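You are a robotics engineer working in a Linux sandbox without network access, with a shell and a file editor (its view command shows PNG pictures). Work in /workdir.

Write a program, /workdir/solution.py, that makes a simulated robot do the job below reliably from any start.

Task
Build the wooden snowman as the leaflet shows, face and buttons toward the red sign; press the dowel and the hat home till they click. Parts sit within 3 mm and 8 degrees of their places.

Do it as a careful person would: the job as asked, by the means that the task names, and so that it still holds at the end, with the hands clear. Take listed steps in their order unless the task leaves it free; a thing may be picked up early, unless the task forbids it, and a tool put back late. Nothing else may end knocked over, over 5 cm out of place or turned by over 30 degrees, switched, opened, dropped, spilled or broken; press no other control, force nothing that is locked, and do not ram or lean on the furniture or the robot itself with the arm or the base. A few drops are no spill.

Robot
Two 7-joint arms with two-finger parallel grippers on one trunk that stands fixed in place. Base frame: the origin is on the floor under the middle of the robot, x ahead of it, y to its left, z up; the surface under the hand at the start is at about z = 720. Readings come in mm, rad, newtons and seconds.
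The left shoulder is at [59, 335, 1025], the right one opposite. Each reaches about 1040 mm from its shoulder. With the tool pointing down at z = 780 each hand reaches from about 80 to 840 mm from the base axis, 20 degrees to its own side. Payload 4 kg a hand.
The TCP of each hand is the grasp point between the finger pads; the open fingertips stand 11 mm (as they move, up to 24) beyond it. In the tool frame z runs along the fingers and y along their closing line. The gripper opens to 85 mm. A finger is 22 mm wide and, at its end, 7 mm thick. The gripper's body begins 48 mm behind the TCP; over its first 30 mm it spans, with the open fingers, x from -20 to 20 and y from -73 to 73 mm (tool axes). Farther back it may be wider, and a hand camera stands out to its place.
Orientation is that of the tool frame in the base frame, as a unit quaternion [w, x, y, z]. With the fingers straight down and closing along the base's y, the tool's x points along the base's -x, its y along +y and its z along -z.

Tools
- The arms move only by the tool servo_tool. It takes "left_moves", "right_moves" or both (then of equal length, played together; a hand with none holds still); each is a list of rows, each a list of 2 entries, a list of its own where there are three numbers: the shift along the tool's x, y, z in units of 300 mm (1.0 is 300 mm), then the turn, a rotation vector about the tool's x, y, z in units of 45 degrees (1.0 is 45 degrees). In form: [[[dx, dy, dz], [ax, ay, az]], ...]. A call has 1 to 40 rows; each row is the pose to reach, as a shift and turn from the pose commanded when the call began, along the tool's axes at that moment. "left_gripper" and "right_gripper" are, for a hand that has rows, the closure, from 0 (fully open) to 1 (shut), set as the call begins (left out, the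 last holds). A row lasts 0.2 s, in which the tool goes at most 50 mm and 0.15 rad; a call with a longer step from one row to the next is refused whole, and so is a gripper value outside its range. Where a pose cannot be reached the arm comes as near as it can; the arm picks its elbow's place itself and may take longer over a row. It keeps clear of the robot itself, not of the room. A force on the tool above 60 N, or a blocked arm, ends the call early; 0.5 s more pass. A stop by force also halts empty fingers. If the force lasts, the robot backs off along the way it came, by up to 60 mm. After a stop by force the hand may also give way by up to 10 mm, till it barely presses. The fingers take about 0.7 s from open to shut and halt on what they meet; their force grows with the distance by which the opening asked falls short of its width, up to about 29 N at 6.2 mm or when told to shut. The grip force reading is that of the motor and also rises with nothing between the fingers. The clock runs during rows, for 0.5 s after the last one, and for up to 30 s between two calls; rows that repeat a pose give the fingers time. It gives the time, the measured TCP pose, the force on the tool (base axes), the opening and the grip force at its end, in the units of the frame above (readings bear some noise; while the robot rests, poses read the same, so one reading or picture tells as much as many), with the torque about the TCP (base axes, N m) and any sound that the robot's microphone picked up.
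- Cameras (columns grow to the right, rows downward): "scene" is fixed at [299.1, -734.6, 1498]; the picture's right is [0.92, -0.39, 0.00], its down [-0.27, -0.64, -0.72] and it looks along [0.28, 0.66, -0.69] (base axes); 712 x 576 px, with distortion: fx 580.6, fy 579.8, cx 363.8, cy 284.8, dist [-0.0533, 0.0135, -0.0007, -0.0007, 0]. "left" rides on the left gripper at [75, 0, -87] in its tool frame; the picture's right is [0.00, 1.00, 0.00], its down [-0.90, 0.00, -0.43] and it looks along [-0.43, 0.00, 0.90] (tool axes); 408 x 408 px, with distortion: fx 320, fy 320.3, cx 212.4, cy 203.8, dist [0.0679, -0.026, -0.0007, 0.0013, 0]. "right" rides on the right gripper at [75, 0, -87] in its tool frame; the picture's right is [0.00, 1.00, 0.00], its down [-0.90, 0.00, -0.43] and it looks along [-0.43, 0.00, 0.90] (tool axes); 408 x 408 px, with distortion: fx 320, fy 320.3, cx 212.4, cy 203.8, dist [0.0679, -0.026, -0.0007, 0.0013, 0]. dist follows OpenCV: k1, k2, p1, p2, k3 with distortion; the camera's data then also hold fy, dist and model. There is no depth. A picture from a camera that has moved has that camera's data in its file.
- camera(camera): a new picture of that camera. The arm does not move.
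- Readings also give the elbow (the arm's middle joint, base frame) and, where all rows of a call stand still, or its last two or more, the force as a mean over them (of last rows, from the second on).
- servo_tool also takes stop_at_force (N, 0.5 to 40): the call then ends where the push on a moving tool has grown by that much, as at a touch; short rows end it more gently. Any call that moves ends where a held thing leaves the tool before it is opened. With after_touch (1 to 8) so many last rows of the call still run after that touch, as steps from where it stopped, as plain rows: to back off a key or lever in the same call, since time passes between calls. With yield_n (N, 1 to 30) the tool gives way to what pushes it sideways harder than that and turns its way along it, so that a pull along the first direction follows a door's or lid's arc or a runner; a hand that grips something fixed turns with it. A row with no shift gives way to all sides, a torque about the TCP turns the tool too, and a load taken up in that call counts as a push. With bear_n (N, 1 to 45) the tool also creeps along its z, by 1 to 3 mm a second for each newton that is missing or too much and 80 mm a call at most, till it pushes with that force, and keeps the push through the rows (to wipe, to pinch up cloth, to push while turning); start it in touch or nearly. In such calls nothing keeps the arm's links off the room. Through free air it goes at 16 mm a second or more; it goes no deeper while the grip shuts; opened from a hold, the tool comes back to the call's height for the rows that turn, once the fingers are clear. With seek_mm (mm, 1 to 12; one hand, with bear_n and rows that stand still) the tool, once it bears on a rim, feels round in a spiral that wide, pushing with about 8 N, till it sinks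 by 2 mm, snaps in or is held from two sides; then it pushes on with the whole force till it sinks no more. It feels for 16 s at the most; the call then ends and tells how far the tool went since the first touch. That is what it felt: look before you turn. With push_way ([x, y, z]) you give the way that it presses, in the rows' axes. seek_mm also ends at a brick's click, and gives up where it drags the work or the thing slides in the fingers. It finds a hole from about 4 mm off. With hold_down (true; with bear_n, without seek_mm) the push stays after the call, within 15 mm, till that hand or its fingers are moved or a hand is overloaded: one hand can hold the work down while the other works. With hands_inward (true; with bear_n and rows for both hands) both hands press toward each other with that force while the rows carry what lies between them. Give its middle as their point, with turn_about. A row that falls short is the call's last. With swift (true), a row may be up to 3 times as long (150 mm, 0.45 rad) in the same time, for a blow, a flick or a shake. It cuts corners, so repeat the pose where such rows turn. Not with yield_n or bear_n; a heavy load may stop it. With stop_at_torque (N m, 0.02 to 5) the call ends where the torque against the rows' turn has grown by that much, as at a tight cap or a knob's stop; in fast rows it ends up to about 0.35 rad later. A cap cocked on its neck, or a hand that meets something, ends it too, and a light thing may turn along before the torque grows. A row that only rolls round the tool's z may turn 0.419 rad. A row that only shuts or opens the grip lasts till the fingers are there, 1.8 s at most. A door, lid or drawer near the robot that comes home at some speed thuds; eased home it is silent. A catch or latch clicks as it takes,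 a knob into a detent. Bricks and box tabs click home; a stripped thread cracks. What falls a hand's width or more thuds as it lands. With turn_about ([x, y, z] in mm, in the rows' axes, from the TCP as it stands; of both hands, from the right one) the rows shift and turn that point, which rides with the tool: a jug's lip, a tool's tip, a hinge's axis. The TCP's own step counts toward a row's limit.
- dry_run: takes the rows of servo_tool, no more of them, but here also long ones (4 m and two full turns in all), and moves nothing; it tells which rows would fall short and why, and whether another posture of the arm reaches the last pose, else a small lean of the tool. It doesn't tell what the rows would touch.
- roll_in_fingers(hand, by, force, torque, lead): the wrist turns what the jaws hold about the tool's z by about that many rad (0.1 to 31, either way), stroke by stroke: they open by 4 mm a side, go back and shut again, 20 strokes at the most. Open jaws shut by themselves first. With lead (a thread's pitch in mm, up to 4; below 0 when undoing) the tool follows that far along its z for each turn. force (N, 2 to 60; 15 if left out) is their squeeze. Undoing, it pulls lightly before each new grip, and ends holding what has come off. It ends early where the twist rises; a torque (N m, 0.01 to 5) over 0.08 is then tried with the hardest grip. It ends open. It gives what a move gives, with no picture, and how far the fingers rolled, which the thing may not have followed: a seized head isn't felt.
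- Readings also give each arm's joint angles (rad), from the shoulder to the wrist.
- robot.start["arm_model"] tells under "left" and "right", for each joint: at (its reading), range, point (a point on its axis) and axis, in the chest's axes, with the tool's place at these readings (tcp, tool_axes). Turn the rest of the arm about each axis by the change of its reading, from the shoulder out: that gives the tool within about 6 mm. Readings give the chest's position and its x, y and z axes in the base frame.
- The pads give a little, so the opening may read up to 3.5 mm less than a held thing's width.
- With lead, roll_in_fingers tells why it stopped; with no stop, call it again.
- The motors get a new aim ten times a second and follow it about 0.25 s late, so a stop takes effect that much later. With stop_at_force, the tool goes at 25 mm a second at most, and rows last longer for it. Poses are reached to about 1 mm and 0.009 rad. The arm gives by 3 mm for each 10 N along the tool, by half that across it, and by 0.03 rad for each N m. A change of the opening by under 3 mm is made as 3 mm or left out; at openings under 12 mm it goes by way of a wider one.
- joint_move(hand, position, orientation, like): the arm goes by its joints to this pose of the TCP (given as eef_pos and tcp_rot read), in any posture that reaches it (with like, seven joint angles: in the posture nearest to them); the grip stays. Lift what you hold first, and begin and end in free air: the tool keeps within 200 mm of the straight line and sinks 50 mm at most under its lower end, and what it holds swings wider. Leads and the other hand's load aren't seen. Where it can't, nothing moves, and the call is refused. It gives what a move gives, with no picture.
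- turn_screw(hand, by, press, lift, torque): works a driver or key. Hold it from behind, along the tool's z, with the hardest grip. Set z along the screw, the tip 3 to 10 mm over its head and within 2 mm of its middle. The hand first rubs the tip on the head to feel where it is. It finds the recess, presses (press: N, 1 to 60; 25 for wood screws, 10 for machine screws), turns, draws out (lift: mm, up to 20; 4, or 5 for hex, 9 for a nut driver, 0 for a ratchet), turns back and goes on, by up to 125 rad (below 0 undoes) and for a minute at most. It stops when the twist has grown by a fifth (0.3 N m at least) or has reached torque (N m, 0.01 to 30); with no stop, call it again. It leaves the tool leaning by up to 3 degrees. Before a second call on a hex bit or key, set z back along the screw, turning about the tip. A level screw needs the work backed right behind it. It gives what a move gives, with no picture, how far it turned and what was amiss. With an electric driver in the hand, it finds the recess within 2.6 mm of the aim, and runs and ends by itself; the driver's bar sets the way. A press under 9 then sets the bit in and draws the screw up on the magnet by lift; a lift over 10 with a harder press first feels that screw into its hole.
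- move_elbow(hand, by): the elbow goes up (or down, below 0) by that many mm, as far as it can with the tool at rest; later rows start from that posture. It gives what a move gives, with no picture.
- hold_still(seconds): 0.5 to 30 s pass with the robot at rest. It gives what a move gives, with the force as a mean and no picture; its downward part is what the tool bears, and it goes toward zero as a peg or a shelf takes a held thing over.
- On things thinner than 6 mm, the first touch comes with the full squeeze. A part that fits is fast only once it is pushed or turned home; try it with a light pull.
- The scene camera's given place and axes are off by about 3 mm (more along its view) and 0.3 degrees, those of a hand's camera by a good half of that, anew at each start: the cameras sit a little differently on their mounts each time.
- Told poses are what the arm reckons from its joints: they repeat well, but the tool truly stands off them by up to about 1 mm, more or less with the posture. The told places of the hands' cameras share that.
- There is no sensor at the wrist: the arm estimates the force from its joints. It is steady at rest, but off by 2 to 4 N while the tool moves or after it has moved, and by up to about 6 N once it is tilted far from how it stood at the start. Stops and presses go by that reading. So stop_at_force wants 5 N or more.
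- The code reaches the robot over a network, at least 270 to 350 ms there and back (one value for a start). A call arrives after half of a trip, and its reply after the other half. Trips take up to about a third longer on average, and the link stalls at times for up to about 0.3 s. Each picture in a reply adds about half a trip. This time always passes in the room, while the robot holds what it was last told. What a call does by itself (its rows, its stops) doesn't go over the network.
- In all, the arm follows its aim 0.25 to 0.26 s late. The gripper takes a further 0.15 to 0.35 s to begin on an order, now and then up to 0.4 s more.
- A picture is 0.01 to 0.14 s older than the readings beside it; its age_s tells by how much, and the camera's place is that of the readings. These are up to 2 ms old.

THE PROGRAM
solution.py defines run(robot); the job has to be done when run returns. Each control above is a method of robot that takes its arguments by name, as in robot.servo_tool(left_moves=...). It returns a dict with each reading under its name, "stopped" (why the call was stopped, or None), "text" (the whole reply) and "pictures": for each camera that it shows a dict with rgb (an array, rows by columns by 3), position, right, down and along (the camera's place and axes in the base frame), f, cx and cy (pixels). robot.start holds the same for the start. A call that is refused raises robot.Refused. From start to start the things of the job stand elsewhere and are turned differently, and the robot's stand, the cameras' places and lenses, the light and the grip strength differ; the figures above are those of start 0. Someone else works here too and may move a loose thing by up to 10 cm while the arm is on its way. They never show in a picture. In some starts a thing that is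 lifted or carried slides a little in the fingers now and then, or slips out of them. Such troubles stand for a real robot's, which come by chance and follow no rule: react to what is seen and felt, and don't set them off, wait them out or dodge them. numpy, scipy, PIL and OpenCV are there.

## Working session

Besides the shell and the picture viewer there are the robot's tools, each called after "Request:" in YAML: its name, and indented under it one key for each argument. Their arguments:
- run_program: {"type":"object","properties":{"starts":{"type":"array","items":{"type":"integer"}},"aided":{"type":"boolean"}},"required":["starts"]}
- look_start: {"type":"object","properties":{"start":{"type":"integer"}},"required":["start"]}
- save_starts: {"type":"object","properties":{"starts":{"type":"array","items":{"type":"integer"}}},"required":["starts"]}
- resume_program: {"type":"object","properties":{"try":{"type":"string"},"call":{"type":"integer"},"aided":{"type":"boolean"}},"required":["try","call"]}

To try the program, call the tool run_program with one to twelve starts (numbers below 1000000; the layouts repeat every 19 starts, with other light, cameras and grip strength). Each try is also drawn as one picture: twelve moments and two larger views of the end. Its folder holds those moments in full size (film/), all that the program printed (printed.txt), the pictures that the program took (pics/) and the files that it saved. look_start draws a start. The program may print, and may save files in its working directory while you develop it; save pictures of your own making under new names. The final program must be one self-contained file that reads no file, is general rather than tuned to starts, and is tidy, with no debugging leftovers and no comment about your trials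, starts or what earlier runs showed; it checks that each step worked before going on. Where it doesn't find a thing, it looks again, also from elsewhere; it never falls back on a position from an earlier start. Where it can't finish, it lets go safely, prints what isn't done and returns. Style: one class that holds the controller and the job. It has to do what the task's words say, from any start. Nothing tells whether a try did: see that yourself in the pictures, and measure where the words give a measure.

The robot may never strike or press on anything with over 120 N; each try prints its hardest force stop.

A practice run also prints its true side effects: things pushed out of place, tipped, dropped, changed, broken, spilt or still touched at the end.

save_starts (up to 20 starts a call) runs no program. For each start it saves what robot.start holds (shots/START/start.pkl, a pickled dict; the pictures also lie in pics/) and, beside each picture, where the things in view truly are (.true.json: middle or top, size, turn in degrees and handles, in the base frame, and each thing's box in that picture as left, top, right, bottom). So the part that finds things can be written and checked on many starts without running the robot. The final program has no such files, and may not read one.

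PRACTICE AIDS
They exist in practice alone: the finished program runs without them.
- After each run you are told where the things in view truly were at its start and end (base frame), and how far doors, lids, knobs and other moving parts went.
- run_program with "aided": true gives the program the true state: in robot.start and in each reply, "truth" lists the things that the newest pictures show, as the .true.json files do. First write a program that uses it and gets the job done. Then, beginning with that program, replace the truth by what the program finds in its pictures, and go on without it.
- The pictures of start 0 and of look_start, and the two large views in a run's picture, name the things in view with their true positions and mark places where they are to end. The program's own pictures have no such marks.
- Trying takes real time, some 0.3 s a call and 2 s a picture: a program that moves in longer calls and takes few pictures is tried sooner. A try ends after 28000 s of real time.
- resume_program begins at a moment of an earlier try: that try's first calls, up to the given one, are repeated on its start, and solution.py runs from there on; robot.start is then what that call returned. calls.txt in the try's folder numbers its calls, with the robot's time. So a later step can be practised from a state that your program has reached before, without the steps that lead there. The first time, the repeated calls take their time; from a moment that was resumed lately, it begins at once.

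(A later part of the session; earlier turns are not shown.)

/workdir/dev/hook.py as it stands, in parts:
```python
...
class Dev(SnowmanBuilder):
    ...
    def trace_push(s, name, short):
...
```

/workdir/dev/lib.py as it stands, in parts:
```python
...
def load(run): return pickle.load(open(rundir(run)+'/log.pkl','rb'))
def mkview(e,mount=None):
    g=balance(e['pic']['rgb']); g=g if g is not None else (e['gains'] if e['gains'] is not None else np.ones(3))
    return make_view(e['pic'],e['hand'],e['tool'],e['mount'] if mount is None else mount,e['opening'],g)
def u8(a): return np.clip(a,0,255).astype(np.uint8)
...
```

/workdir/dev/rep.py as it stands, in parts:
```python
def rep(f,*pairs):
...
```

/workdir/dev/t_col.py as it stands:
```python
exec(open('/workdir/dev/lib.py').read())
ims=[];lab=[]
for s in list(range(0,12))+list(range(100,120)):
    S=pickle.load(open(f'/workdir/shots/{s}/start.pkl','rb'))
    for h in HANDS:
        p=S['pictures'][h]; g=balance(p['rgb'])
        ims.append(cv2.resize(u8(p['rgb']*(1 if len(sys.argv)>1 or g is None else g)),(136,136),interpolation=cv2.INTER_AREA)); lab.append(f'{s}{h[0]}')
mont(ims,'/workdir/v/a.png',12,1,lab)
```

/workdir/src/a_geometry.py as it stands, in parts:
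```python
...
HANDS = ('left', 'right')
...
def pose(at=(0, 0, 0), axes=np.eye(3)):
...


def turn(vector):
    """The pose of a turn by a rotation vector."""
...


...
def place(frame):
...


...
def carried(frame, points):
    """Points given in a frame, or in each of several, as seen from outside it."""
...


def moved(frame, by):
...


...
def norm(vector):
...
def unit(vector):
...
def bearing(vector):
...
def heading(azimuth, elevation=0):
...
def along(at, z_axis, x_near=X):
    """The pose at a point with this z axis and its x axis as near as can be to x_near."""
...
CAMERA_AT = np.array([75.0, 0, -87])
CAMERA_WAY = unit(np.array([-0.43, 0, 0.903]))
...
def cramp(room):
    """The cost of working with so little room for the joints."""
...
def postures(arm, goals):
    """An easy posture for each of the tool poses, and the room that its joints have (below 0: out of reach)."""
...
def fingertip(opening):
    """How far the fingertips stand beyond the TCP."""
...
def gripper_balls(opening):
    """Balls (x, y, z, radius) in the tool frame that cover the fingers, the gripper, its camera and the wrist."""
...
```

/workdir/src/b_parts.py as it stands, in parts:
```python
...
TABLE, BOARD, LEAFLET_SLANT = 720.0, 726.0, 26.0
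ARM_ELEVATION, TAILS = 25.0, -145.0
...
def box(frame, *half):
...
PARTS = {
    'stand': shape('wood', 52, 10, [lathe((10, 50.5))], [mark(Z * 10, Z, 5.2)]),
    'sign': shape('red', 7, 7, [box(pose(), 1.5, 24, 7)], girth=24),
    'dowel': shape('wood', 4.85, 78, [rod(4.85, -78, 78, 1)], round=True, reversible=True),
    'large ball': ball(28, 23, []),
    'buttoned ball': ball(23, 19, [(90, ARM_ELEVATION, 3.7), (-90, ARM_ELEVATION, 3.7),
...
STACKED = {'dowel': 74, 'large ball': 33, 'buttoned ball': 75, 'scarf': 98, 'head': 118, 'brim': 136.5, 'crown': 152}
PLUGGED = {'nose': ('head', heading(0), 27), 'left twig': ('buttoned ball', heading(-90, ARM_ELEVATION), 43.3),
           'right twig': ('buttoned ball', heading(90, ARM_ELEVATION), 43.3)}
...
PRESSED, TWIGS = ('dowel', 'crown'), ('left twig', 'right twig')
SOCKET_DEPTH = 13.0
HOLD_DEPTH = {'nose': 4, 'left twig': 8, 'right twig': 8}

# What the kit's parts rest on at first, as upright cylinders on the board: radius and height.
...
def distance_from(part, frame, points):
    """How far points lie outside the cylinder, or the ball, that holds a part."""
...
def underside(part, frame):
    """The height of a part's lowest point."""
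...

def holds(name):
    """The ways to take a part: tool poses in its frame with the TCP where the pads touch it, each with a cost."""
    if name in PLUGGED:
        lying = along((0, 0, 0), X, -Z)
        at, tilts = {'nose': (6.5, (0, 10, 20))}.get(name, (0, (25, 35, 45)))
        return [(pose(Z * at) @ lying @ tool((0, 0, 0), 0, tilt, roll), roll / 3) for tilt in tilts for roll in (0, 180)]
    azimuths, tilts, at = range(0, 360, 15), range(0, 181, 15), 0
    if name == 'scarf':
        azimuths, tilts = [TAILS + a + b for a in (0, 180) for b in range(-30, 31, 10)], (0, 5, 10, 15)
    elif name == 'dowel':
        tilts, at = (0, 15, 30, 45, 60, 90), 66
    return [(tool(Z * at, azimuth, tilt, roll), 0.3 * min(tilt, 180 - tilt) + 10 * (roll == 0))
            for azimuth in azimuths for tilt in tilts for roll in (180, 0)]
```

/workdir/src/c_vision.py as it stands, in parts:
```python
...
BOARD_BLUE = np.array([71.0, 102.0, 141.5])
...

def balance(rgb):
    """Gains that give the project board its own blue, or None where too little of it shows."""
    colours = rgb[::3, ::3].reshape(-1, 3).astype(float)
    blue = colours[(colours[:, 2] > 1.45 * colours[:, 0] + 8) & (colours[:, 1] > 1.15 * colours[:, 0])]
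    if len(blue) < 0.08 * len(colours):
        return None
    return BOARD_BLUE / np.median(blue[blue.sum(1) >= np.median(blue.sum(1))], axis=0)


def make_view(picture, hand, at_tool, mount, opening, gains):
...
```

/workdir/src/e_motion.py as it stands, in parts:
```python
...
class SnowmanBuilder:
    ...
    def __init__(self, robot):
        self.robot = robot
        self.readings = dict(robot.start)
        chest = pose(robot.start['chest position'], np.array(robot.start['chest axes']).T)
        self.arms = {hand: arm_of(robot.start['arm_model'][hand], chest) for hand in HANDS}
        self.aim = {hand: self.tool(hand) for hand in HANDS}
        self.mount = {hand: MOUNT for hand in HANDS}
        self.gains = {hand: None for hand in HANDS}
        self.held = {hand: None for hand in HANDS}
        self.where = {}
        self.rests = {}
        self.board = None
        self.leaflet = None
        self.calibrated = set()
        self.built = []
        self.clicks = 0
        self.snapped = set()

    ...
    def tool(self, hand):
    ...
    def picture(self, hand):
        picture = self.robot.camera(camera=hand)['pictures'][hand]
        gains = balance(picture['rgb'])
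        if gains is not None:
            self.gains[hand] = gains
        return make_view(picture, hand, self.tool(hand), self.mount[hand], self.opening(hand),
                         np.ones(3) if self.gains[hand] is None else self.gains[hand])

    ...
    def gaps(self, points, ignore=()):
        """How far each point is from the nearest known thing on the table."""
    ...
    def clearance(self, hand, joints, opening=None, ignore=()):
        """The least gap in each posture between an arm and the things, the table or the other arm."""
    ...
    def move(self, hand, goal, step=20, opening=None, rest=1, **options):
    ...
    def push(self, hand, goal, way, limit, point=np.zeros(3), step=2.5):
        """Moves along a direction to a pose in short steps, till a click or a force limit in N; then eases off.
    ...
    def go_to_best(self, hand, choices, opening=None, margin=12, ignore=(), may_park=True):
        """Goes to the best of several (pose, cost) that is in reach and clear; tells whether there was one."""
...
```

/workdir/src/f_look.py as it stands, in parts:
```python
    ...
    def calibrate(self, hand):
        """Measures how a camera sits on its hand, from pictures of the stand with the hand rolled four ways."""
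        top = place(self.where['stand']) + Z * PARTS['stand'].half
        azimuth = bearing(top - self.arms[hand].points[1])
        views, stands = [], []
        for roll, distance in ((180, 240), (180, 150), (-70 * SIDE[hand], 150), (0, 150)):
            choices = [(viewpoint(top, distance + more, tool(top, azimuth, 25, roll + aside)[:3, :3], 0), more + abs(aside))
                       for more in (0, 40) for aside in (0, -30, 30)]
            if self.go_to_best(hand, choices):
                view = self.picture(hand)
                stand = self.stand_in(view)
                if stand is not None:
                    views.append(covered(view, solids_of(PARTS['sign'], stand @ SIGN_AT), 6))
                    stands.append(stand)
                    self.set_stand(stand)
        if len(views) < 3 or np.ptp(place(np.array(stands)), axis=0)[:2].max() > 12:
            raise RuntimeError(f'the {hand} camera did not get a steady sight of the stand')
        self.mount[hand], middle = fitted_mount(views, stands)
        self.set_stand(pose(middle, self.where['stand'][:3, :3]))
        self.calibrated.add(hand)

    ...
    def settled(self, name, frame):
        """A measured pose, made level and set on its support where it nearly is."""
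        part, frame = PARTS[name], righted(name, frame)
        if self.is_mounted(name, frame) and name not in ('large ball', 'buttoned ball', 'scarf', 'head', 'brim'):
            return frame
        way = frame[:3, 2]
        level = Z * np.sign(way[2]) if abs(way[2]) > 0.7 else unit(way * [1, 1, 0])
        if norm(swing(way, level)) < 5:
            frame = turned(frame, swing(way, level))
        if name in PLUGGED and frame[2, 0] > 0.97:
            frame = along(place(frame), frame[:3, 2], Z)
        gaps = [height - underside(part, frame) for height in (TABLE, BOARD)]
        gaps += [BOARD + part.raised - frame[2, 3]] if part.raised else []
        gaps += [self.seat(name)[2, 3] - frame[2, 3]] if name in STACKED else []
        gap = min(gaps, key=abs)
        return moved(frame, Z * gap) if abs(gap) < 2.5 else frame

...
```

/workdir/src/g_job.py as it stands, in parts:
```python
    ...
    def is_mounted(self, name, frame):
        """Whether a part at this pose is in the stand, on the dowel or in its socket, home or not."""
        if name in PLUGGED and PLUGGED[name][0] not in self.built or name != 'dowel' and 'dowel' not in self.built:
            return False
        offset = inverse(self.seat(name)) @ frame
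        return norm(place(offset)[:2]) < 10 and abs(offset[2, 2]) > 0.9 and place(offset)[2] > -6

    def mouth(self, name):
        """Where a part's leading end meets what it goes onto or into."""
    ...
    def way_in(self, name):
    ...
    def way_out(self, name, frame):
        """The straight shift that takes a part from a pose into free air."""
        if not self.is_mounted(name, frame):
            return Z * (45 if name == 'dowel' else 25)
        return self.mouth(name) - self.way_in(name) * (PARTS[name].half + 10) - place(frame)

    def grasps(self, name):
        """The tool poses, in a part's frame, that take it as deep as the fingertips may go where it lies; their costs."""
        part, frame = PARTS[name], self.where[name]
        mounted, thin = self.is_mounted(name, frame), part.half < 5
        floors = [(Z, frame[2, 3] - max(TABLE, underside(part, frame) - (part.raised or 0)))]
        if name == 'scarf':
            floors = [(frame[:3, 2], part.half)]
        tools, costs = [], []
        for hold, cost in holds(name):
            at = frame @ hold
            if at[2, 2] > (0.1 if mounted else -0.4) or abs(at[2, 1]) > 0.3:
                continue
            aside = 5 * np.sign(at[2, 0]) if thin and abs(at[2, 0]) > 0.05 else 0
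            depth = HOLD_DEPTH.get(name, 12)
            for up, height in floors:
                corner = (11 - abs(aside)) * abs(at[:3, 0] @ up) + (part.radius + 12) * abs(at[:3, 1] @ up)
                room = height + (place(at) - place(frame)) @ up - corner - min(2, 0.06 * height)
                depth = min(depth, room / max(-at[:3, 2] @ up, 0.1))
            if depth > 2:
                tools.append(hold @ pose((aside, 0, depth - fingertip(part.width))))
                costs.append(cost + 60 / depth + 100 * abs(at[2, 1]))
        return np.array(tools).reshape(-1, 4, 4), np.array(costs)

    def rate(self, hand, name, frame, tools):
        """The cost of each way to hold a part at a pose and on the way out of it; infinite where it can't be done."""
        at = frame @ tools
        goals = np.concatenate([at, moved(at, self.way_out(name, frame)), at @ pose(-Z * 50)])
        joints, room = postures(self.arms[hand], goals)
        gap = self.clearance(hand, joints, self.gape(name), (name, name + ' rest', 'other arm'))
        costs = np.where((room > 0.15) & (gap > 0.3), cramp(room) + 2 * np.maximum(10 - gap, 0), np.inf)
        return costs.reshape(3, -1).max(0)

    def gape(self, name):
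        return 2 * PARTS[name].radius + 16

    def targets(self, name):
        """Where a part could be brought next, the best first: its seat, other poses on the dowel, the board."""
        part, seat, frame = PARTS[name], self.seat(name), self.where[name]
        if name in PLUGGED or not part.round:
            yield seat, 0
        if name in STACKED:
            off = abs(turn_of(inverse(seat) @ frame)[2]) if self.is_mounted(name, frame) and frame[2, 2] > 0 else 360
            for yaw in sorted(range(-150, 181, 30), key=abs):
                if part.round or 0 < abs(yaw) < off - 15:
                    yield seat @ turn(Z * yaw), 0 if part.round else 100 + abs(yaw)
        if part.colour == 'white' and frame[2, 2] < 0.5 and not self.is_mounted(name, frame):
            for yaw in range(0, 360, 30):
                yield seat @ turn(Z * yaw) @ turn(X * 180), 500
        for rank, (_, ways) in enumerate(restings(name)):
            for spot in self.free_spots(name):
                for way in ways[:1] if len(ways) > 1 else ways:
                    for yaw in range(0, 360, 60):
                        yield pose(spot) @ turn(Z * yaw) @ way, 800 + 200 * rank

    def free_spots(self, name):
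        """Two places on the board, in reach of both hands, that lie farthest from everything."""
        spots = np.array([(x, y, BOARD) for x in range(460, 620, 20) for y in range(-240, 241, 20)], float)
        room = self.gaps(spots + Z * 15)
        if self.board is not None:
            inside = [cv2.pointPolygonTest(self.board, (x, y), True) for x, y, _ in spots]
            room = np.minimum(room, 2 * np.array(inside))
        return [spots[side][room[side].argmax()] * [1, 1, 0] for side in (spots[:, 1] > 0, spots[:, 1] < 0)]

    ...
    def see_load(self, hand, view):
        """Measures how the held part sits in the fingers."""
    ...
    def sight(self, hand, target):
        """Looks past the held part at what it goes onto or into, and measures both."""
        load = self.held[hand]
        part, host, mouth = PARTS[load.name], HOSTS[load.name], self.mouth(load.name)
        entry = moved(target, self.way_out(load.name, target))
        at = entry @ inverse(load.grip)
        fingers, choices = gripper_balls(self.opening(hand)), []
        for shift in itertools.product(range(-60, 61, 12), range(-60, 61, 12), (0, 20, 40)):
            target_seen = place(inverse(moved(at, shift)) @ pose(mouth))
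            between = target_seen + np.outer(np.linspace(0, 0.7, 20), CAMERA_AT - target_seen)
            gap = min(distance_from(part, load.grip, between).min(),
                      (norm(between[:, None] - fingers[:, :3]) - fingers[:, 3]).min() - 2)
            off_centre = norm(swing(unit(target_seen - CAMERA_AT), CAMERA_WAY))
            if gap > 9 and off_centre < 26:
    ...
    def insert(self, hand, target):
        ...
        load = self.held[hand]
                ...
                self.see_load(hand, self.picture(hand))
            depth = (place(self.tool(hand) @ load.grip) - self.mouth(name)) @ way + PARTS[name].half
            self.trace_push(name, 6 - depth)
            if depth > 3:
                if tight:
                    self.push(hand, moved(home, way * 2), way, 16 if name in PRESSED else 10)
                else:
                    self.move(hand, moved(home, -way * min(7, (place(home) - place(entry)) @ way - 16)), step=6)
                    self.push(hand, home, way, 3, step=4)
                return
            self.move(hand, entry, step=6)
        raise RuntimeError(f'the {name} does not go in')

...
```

View /workdir/v/a.png

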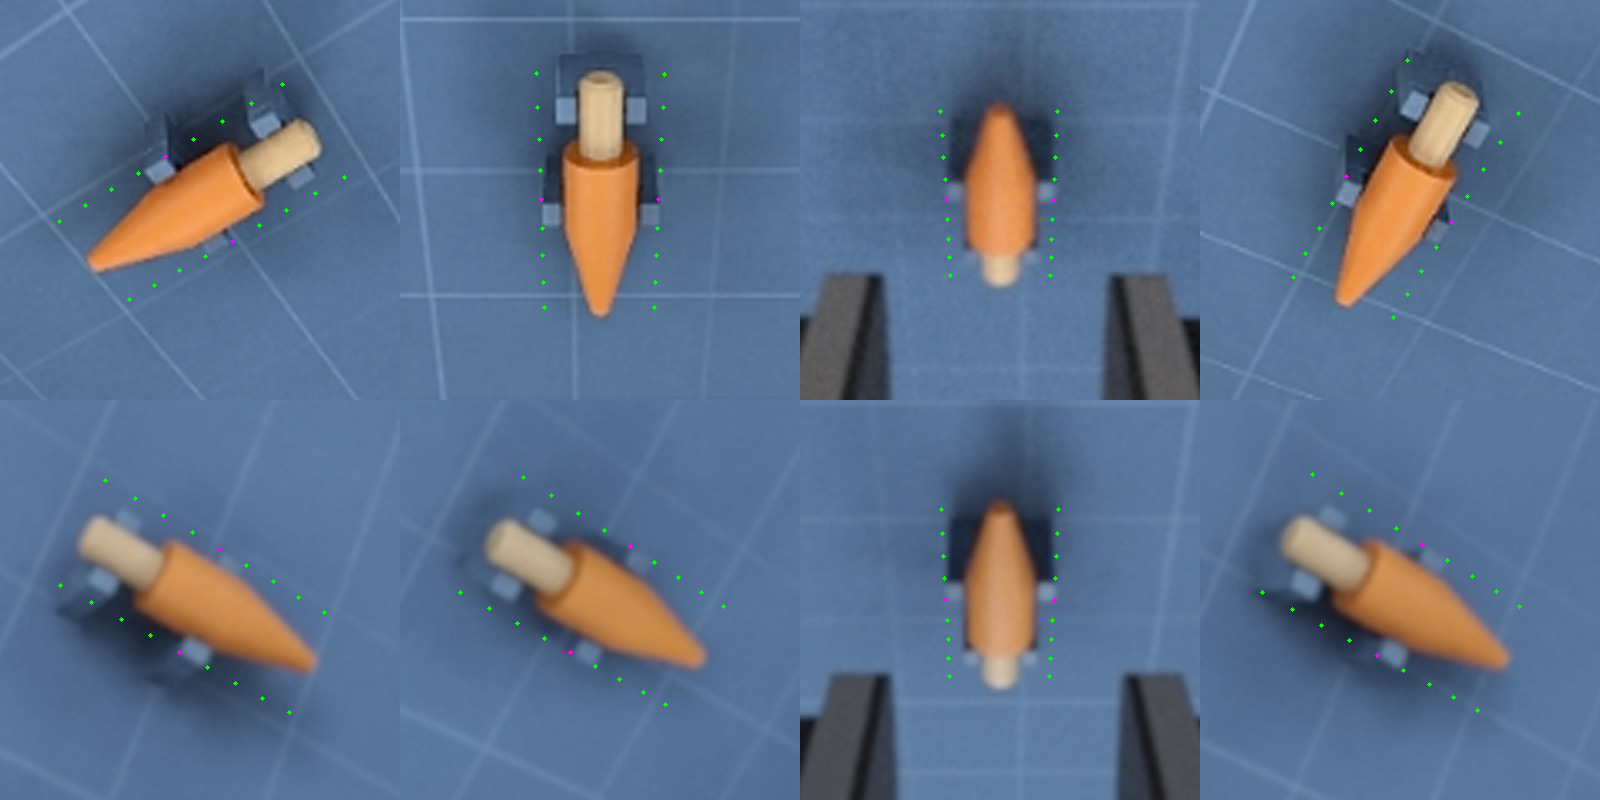

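```bash
cd /workdir && python - <<'E'
exec(open('dev/rep.py').read())
s=open('src/b_parts.py').read()
s=s[:s.index('def holds(name):')]+'''def holds(name):
    """The ways to take a part: (pose of the fingertips' middle in its frame, how far short of it they may stay, cost).

    A plugged part is taken from above with one corner of the fingertips, clear of the posts of its rest."""
    def by_corner(side, at, below, tilt, roll):
        corner = pose((-below, 0, at)) @ along((0, 0, 0), X, -Z) @ tool((0, 0, 0), 0, tilt, roll)
        return corner @ pose(X * 11 * (-side if roll else side))
    if name == 'nose':
        return [(by_corner(1, 6, 3, tilt, roll), 1, abs(tilt - 25) + roll / 3) for tilt in (0, 15, 25) for roll in (0, 180)]
    if name in TWIGS:
        return [(by_corner(-1, 6.3 - 6 * math.tan(math.radians(tilt)), 6, tilt, roll), 3.6 / math.cos(math.radians(tilt)),
                 abs(tilt - 45) + roll / 3) for tilt in (30, 35, 45, 55) for roll in (0, 180)]
    azimuths, aside = range(0, 360, 15), 5 if name in ('scarf', 'brim') else 0
    ways = [(0, tilt, 10) for tilt in range(0, 181, 15)]
    if name == 'scarf':
        azimuths = [TAILS + a + b for a in (0, 180) for b in range(-30, 31, 10)]
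        ways = [(0, tilt, 10) for tilt in (0, 5, 10, 15)]
    elif name == 'dowel':
        ways = [(66, tilt, 10) for tilt in (0, 15, 30)] + [(-20, 60, 16), (-20, 75, 13), (-20, 90, 10)]
    return [(tool(Z * at, azimuth, tilt, roll) @ pose((np.sign(tilt) * (aside if roll else -aside), 0, 12)), spare,
             0.3 * min(tilt, 180 - tilt) + 10 * (roll == 0))
            for azimuth in azimuths for at, tilt, spare in ways for roll in (180, 0)]
'''
s=s.replace("HOLD_DEPTH = {'nose': 4, 'left twig': 8, 'right twig': 8}\n","")
open('src/b_parts.py','w').write(s)

s=open('src/g_job.py').read()
a=s.index("    def grasps(self, name):"); b=s.index("    def gape(self")
s=s[:a]+'''    def grasps(self, name):
        """The tool poses, in a part's frame, that take it as deep as the fingertips may go where it lies; their costs."""
        part, frame = PARTS[name], self.where[name]
        mounted = self.is_mounted(name, frame)
        on_rest = part.raised and abs(frame[2, 3] - BOARD - part.raised) < 2
        up, height = Z, frame[2, 3] - (BOARD if on_rest or mounted and name in PLUGGED else underside(part, frame))
        if name == 'scarf':
            up, height = frame[:3, 2], part.half
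        corners = box(pose(), 11, part.radius + 12, 0)
        tools, costs = [], []
        for hold, spare, cost in holds(name):
            at = frame @ hold
            if at[2, 2] < (0.1 if mounted else -0.4) and abs(at[2, 1]) < 0.3:
                room = height + ((carried(at, corners) - place(frame)) @ up).min() - min(2, 0.06 * height)
                short = max(0, -room / max(-at[:3, 2] @ up, 0.1))
                if short < spare:
                    tools.append(hold @ pose(-Z * (short + fingertip(part.width))))
                    costs.append(cost + 60 / (spare + 2 - short) + 100 * abs(at[2, 1]))
        return np.array(tools).reshape(-1, 4, 4), np.array(costs)

    def rate(self, hand, name, frame, tools):
        """The cost of each way to hold a part at a pose and on the way out of it; infinite where it can't be done."""
        costs, at = np.full(len(tools), np.inf), frame @ tools
        fair = (at[:, 2, 2] < 0.2) & (abs(at[:, 2, 1]) < 0.75)
        if fair.any():
            at = at[fair]
            goals = np.concatenate([at, moved(at, self.way_out(name, frame)), at @ pose(-Z * 50)])
            joints, room = postures(self.arms[hand], goals)
            gap = np.minimum(*(self.clearance(hand, joints, opening, (name, name + ' rest', 'other arm'))
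                               for opening in (PARTS[name].width, self.gape(name))))
            each = np.where((room > 0.15) & (gap > 0.3), cramp(room) + 2 * np.maximum(10 - gap, 0), np.inf)
            costs[fair] = each.reshape(3, -1).max(0)
        return costs

'''+s[b:]
a=s.index("        if part.colour == 'white' and frame[2, 2] < 0.5 and not"); b=s.index("    def free_spots(")
s=s[:a]+'''        ways = [] if name == 'dowel' and frame[2, 2] > 0.9 else [pose(axes=frame[:3, :3])]
        if name in STACKED and name != 'dowel':
            tipped = [turn(heading(bearing(frame[:3, 2]) + a) * 90) @ ways[0] for a in range(0, 360, 45)]
            ways += [pose()] + [way for way in tipped if way[2, 2] > frame[2, 2] + 0.7]
        for way, spot, yaw in itertools.product(sorted(ways, key=lambda way: -way[2, 2]), self.free_spots(name),
                                                range(0, 360, 60)):
            yield pose(spot + Z * (BOARD - underside(part, way))) @ turn(Z * yaw) @ way, 1000 - 200 * way[2, 2]

'''+s[b:]
a=s.index("        fingers, choices = gripper_balls(self.opening(hand)), []"); b=s.index("        view = self.picture(hand)\n        if not self.see_load(hand, view):")
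s=s[:a]+'''        shifts = np.array(list(itertools.product(range(-60, 61, 12), range(-60, 61, 12), (0, 20, 40))))
        shifts = np.concatenate([shifts - at[:3, 2] * back for back in (0, 60, 120)])
        sights = (mouth - place(at) - shifts) @ at[:3, :3] - CAMERA_AT
        between = CAMERA_AT + sights[:, None] * np.linspace(0.3, 1, 24)[:, None]
        fingers = gripper_balls(self.opening(hand))
        gap = np.minimum(distance_from(part, load.grip, between),
                         (norm(between[..., None, :] - fingers[:, :3]) - fingers[:, 3]).min(-1) - 2)
        gap = np.minimum(gap, self.gaps(carried(at, between) + shifts[:, None], (host, 'stand', 'dowel', 'sign')) + 4)
        off_centre = np.degrees(np.arccos(unit(sights) @ CAMERA_WAY))
        costs = np.where((gap.min(-1) > 9) & (off_centre < 26) | False, norm(shifts) + off_centre, np.inf)
        choices = [(moved(at, shifts[i]), costs[i]) for i in np.argsort(costs)[:120] if costs[i] < np.inf]
        if not self.go_to_best(hand, choices, margin=5):
            raise RuntimeError(f'there is no free way to the snowman with the {load.name}')
'''.replace(" | False","").replace('''        gap = np.minimum(gap, self.gaps(carried(at, between) + shifts[:, None], (host, 'stand', 'dowel', 'sign')) + 4)
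''','')+s[b:]
open('src/g_job.py','w').write(s)
rep('g_job.py',
('''        return norm(place(offset)[:2]) < 10 and abs(offset[2, 2]) > 0.9 and place(offset)[2] > -6
''','''        return norm(place(offset)[:2]) < 10 and abs(offset[2, 2]) > 0.9 and place(offset)[2] > -6 \\
            and self.depth(name, frame) > 0

    def depth(self, name, frame):
        """How far a part's leading end is past the mouth."""
        return (place(frame) - self.mouth(name)) @ self.way_in(name) + PARTS[name].half
'''),
('''            depth = (place(self.tool(hand) @ load.grip) - self.mouth(name)) @ way + PARTS[name].half
            self.trace_push(name, 6 - depth)
            if depth > 3:
                if tight:
                    self.push(hand, moved(home, way * 2), way, 16 if name in PRESSED else 10)
                else:
                    self.move(hand, moved(home, -way * min(7, (place(home) - place(entry)) @ way - 16)), step=6)
                    self.push(hand, home, way, 3, step=4)
                return
''','''            self.trace_push(name, 6 - self.depth(name, self.tool(hand) @ load.grip))
            if self.depth(name, self.tool(hand) @ load.grip) > 3:
                if tight:
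                    self.push(hand, moved(home, way * 2), way, 16 if name in PRESSED else 10)
                else:
                    self.move(hand, moved(home, -way * min(7, (place(home) - place(entry)) @ way - 16)), step=6)
                    self.push(hand, home, way, 3, step=4)
                self.trace_push(name, -self.depth(name, self.tool(hand) @ load.grip))
                if self.depth(name, self.tool(hand) @ load.grip) > 7:
                    return
'''),
("            return Z * (45 if name == 'dowel' else 25)","            return frame[:3, 2] * 45 if name == 'dowel' and frame[2, 2] > 0.9 else Z * 25"),
)
rep('f_look.py',
('''        way = frame[:3, 2]
        level =''','''        way = frame[:3, 2]
        if name == 'dowel' and way[2] > 0.9:
            return moved(frame, way * (BOARD - underside(part, frame)))
        level ='''))
rep('c_vision.py',
('''def balance(rgb):
    """Gains that give the project board its own blue, or None where too little of it shows."""
    colours = rgb[::3, ::3].reshape(-1, 3).astype(float)
    blue = colours[(colours[:, 2] > 1.45 * colours[:, 0] + 8) & (colours[:, 1] > 1.15 * colours[:, 0])]
    if len(blue) < 0.08 * len(colours):
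        return None
    return BOARD_BLUE / np.median(blue[blue.sum(1) >= np.median(blue.sum(1))], axis=0)
''','''def balance(rgb, gains):
    """Gains that give the project board its own blue; the ones so far where too little of it shows.

    Without any so far, the board is taken to be what is bluest."""
    colours = cv2.resize(rgb, (102, 102), interpolation=cv2.INTER_AREA).reshape(-1, 3).astype(float)
    so_far = colours * (1 if gains is None else gains)
    blueness = so_far[:, 2] / (so_far[:, 0] + 8)
    blue = colours[blueness > (0.85 * np.percentile(blueness, 92) if gains is None else 1.45)]
    if len(blue) < 0.08 * len(colours):
        return gains
    return BOARD_BLUE / np.median(blue[blue.sum(1) >= np.median(blue.sum(1))], axis=0)
'''))
rep('e_motion.py',
('''        gains = balance(picture['rgb'])
        if gains is not None:
            self.gains[hand] = gains
        return make_view(picture, hand, self.tool(hand), self.mount[hand], self.opening(hand),
                         np.ones(3) if self.gains[hand] is None else self.gains[hand])''','''        self.gains[hand] = balance(picture['rgb'], self.gains[hand])
        return make_view(picture, hand, self.tool(hand), self.mount[hand], self.opening(hand), self.gains[hand])'''),
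("self.gains = {hand: None for hand in HANDS}","self.gains = {hand: balance(robot.start['pictures'][hand]['rgb'], None) for hand in HANDS}"))
rep('/workdir/dev/lib.py',("    g=balance(e['pic']['rgb']); g=g if g is not None else (e['gains'] if e['gains'] is not None else np.ones(3))\n","    g=balance(e['pic']['rgb'],e['gains'])\n"))
E
sed -i "s/g=balance(p\['rgb'\])/g=balance(p['rgb'],None); g2=balance(p['rgb'],g); assert abs(g2\/g-1).max()<0.03,(s,h,g,g2)/" dev/t_col.py; python dev/t_col.py && grep -n "moved\|>>" runs/019_start2/trace.txt | head; python dev/state.py 19:2 nose; dev/build.sh dev/_state.py dev/x6.py; cat dev/t_plan.py
```

```text
95:[321 663s] >> nose: the fingers missed the nose
100:[335 695s] >> nose: the fingers missed the nose
105:[349 726s] >> nose: the fingers missed the nose
110:[363 758s] >> nose: the fingers missed the nose
115:[377 789s] >> nose: the fingers missed the nose
117:[378 794s] >> Not done: nose, left twig, right twig
/workdir/runs/019_start2 call 307
1680 solution.py
# offline check of survey + planning with logged pictures
exec(open('/workdir/dev/lib.py').read())
exec(''.join(open(f).read() for f in sorted(glob.glob('/workdir/src/[e-y]_*.py'))))
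def offline(r):
    st=pickle.load(open(f"/workdir/shots/{int(r.split(':')[1])%19}/start.pkl",'rb'))
    return SnowmanBuilder(Record(start=st))
if __name__=='__main__':
  for r in sys.argv[1:] or RUNS:
    L=load(r); W=alltruth(L); V=[mkview(e) for e in L if e['tag']=='survey']
    b=offline(r); b.overview=lambda k: V; t0=time.time(); b.survey(['stand'])
    print(r,round(time.time()-t0,1),{n[:6]:round(norm((place(b.where[n])-place(W[n]))[:2])) if n in b.where else None for n in W if n!='sign'})
    b.where=dict(W)
    for n in STEPS:
        b.where[n]=righted(n,b.where[n]); t0=time.time()
        if n=='scarf': b.where[n]=b.where[n]
        try:
            p=b.plan(n); d=lambda T: f"{bearing(T[:3, 2]):.0f}/{math.degrees(math.acos(np.clip(-T[2, 2], -1, 1))):.0f}"
            print('   ',n[:6],p.hand[0],round(p.cost),d(b.where[n]@inverse(p.grip)),d(p.target@inverse(p.grip)),f'{time.time()-t0:.0f}s',end=';')
        except RuntimeError as e: print('   ',e,end=';')
        b.where[n]=b.seat(n); b.built.append(n)
    print()
```

```bash
cd /workdir && ls && wc -l src/*.py dev/*.py && cat dev/build.sh && cat dev/hook.py && cat dev/x6.py dev/x2.py && head -c 1500 dev/_state.py
```

```text
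dev
pics
runs
shots
solution.py
src
start0
v
   230 src/a_geometry.py
   180 src/b_parts.py
   386 src/c_vision.py
   234 src/e_motion.py
   199 src/f_look.py
   367 src/g_job.py
     1 dev/_state.py
    79 dev/base.py
    28 dev/base2.py
     8 dev/calls.py
    24 dev/camlib.py
    13 dev/e1.py
    38 dev/e2.py
    25 dev/e3.py
    33 dev/e4.py
    27 dev/e5.py
    40 dev/e6.py
    12 dev/fits.py
    75 dev/hook.py
    52 dev/lib.py
    14 dev/mont.py
     7 dev/rep.py
     8 dev/show.py
     5 dev/state.py
    12 dev/t_cal.py
    19 dev/t_cal2.py
     8 dev/t_col.py
    19 dev/t_crown.py
    12 dev/t_det.py
    13 dev/t_fit.py
    18 dev/t_kin.py
    15 dev/t_mount.py
    21 dev/t_plan.py
    15 dev/t_s.py
    11 dev/t_soft.py
    23 dev/x1.py
     7 dev/x2.py
    16 dev/x3.py
     8 dev/x4.py
    21 dev/x5.py
     8 dev/x6.py
  2331 total
#!/bin/bash
# build.sh            -> final program ; build.sh X.py -> dev program
cd /workdir
if [ -z "$1" ]; then cat src/*.py > solution.py; else cat $(ls src/*.py | grep -v z_run) dev/hook.py "$@" > solution.py; fi
python -c "import ast;ast.parse(open('solution.py').read())" && wc -l solution.py


# ================= DEV HOOK =================
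import pickle, time, traceback, sys
np.set_printoptions(suppress=True, linewidth=200, precision=2)
class Spy:
    def __init__(s, robot):
        s._r = robot; s.start = robot.start; s.Refused = robot.Refused; s.n = 0; s.truth = robot.start.get('truth'); s.pic = None; s.calls = []
    def __getattr__(s, name):
        f = getattr(s._r, name)
        def g(**k):
            s.n += 1
            try: r = f(**k)
            except s.Refused as e:
                print('   REFUSED', name, str(e)[:200]); raise
            if 'truth' in r and name == 'camera': s.truth = r['truth']
            if name == 'camera': s.pic = r['pictures'][k['camera']]
            else:
                extra = [l for l in r['text'].split('\n') if not l.startswith(('left', 'right', 'chest', 'clock', 'stopped', 'truth'))]
                if extra or r['stopped']: BUILDER[0].say('   CALL', name, r['stopped'], [e[:200] for e in extra])
            s.calls.append((s.n, name, {a: (len(b) if a.endswith('moves') else b) for a, b in k.items()}, BUILDER[0].aim.copy(), sys._getframe(3).f_code.co_name, {a: b for a, b in r.items() if a not in ('pictures', 'text', 'truth')}))
            return r
        return g
TRUE={'large ball':'large ball','buttoned ball':'buttoned ball','scarf':'felt scarf','head':'snowman head','brim':'hat brim','nose':'carrot nose','dowel':'long dowel','crown':'hat crown','stand':'log stand','left twig':'twig arm','right twig':'twig arm'}
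class Dev(SnowmanBuilder):
    def __init__(s, robot):
        s.log = []; s.tag = ''; s.out = open('trace.txt', 'w'); s.states = {}
        super().__init__(robot)
    def say(s, *a):
        print(f"[{s.robot.n} {s.readings['clock']:.0f}s]", *a, file=s.out, flush=True)
    def picture(s, hand):
        v = super().picture(hand)
        f = sys._getframe(1); tag = s.tag or (f.f_back if f.f_code.co_name == 'look' else f).f_code.co_name
        s.log.append(dict(tag=tag, n=s.robot.n, hand=hand, pic=s.robot.pic, tool=v.tool, mount=s.mount[hand], opening=s.opening(hand), gains=s.gains[hand], truth=s.robot.truth, where=dict(s.where), built=list(s.built), held={h: l and dict(vars(l)) for h, l in s.held.items()}, joints=s.joints(hand), fits=[]))
        v.log = s.log[-1]
        return v
    def true(s, name):
        return [t for t in (s.robot.truth or []) if name in t['name']]
    def trace(s, name, frame, share, lead, views, model=None):
        views[-1].log['fits'].append((name, frame, share, vars(model) if model else None))
        T = sorted(s.true(TRUE[name]), key=lambda t: norm(np.array(t['centre']) - place(frame)))
        tr = ''
        if T:
            t = T[0]; c = np.array(t['centre'], float) - (Z * 7 if name == 'stand' else 0)
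            yaw = bearing(frame[:3, 2]) if name in PLUGGED else bearing(frame[:3, 0]) + 90
            tr = f"err {(place(frame) - c).round(1)} yaw {wrapped(yaw - t['yaw']):.1f} truetilt {t['tilt']}"
        s.say(sys._getframe(1).f_code.co_name, name, views[-1].hand[0], len(views), place(frame).round(1), f"az {bearing(frame[:3, 0]):.1f} tilt {math.degrees(math.acos(np.clip(frame[2, 2], -1, 1))):.1f} share {share:.2f} lead {lead:.1f}", tr)
    def trace_push(s, name, short):
        s.say('  pushed', name, f'short {short:.1f} clicks {s.clicks}')
    def trace_plan(s, name, p):
        d = lambda T: f"az {bearing(T[:3, 2]):.0f} tilt {math.degrees(math.acos(np.clip(-T[2, 2], -1, 1))):.0f} camaz {bearing(T[:3, 0]):.0f}"
        s.say('PLAN', name, p.hand, f'cost {p.cost:.0f}', 'pick', d(s.where[name] @ inverse(p.grip)), 'put', d(p.target @ inverse(p.grip)), place(p.target).round(), f'yaw {bearing(p.target[:3, 0]):.0f}', 'grip', place(p.grip).round(1))
    def do_step(s, name):
        s.states[name] = (s.robot.n, pickle.dumps({k: v for k, v in vars(s).items() if k not in ('robot', 'log', 'out', 'states', 'tag')}))
        s.say('=== STEP', name)
        ok = super().do_step(name)
        s.say('=== DONE' if ok else '=== FAILED', name)
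        s.dump()
        return ok
    def dump(s):
        s.states['end'] = (s.robot.n, pickle.dumps({k: v for k, v in vars(s).items() if k not in ('robot', 'log', 'out', 'states', 'tag')}))
        pickle.dump(s.log, open('log.pkl', 'wb')); pickle.dump(s.robot.calls, open('calls.pkl', 'wb')); pickle.dump(s.states, open('states.pkl', 'wb'))
_print = print
def print(*a, **k):
    _print(*a, **k)
    if 'file' not in k and BUILDER: BUILDER[0].say('>>', *a)
BUILDER = []
def make(robot, state=None):
    if state is None: b = Dev(Spy(robot))
    else:
        import base64
        b = Dev.__new__(Dev); b.robot = Spy(robot); b.log = []; b.tag = ''; b.out = open('trace.txt', 'w'); b.states = {}
        vars(b).update(pickle.loads(base64.b64decode(state)))
    BUILDER[:] = [b]
    return b
TRIES = 3
def run(robot):
    b = make(robot, STATE)
    try:
        for n in STEPS:
            if n not in b.built and not b.do_step(n): break
    finally:
        b.dump()
TRIES = 5
def run(robot):
    b = make(robot)
    try:
        b.build()
    finally:
        b.dump()
STATE = b'gASVrTMAAAAAAAB9lCiMCHJlYWRpbmdzlH2UKIwHc3RvcHBlZJROjAR0ZXh0lFhjAwAAY2xvY2s6IDYyNy42CmxlZnRfZWVmX3BvczogWzQzMC4yLCA0MjkuOSwgMTAwMC4xXQpsZWZ0X3RjcF9yb3Q6IFswLjAsIDAuNzA4LCAwLjcwNywgLTAuMDAxXQpsZWZ0X2Z0X2ZvcmNlOiBbMC4wLCAtMC42LCAwLjNdCmxlZnRfbWVhbiBmb3JjZTogWzAuMDcsIC0wLjQ5LCAwLjJdCmxlZnRfZnRfdG9ycXVlOiBbMC4wOCwgMC4wNSwgLTAuMjJdCmxlZnRfZ3JpcHBlcl93aWR0aDogNTYuNApsZWZ0X2Zpbmdlcl9mb3JjZTogMC4xCmxlZnRfam9pbnQgYW5nbGVzOiBbLTAuNjIxLCAwLjI2MiwgLTAuNDQ5LCAxLjczOCwgMC4xMjIsIDEuMTcxLCAtMS40MjldCmxlZnRfZWxib3c6IFsxNDMuMCwgMzk3LjAsIDE0MzIuMV0KcmlnaHRfZWVmX3BvczogWzU5My45LCAtODkuOCwgOTQ3LjZdCnJpZ2h0X3RjcF9yb3Q6IFswLjI5OSwgLTAuMzYxLCAwLjgzOCwgMC4yOF0KcmlnaHRfZnRfZm9yY2U6IFstMi4yLCAtMC41LCAxLjddCnJpZ2h0X21lYW4gZm9yY2U6IFstMS45NiwgLTAuMzcsIDIuMDZdCnJpZ2h0X2Z0X3RvcnF1ZTogWzAuMTQsIC0wLjIxLCAwLjA3XQpyaWdodF9ncmlwcGVyX3dpZHRoOiA4NS4yCnJpZ2h0X2Zpbmdlcl9mb3JjZTogMC4xCnJpZ2h0X2pvaW50IGFuZ2xlczogWy0wLjM1NiwgMC42NjMsIC0wLjYzNSwgMS43OTgsIC0wLjgzNiwgMC40NzEsIC0xLjcxMl0KcmlnaHRfZWxib3c6IFsyOTcuOSwgLTQyNi4wLCAxMzU5LjBdCnJpZ2h0IGpvaW50cyBhbGxvdyBhIHR1cm4gYWJvdXQgdGhlIHRvb2wncyB6IG9mOiBbMS41NzEsIC02LjI4M10KY2hlc3QgcG9zaXRpb246IFstMC4xLCAwLjEsIDEwMjQuOF0KY2hlc3QgYXhlczogW1sxLjAsIDAuMCwgMC4wXSwgWzAuMCwgMS4wLCAwLjBdLCBbMC4wLCAwLjAsIDEuMF1dlIwFY2xvY2uUR0CDnMzMzMzNjAxsZWZ0X2VlZl9wb3OUXZQoR0B64zMzMzMzR0B63mZmZmZmR0CPQMzMzMzNZYwMbGVm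dF90Y3Bfcm90lF2UKEcAAAAAAAAAAEc/5qfvnbItDkc/5p++dsi0OUe/UGJN0vGp/GWMDWxlZnRfZnRfZm9yY2WUXZQoRwAAAAAAAAAAR7/jMzMzMzMzRz/TMzMzMzMzZYwObGVmdF9mdF90b3JxdWWUXZQoRz+0euFHrhR7Rz+pmZ
```

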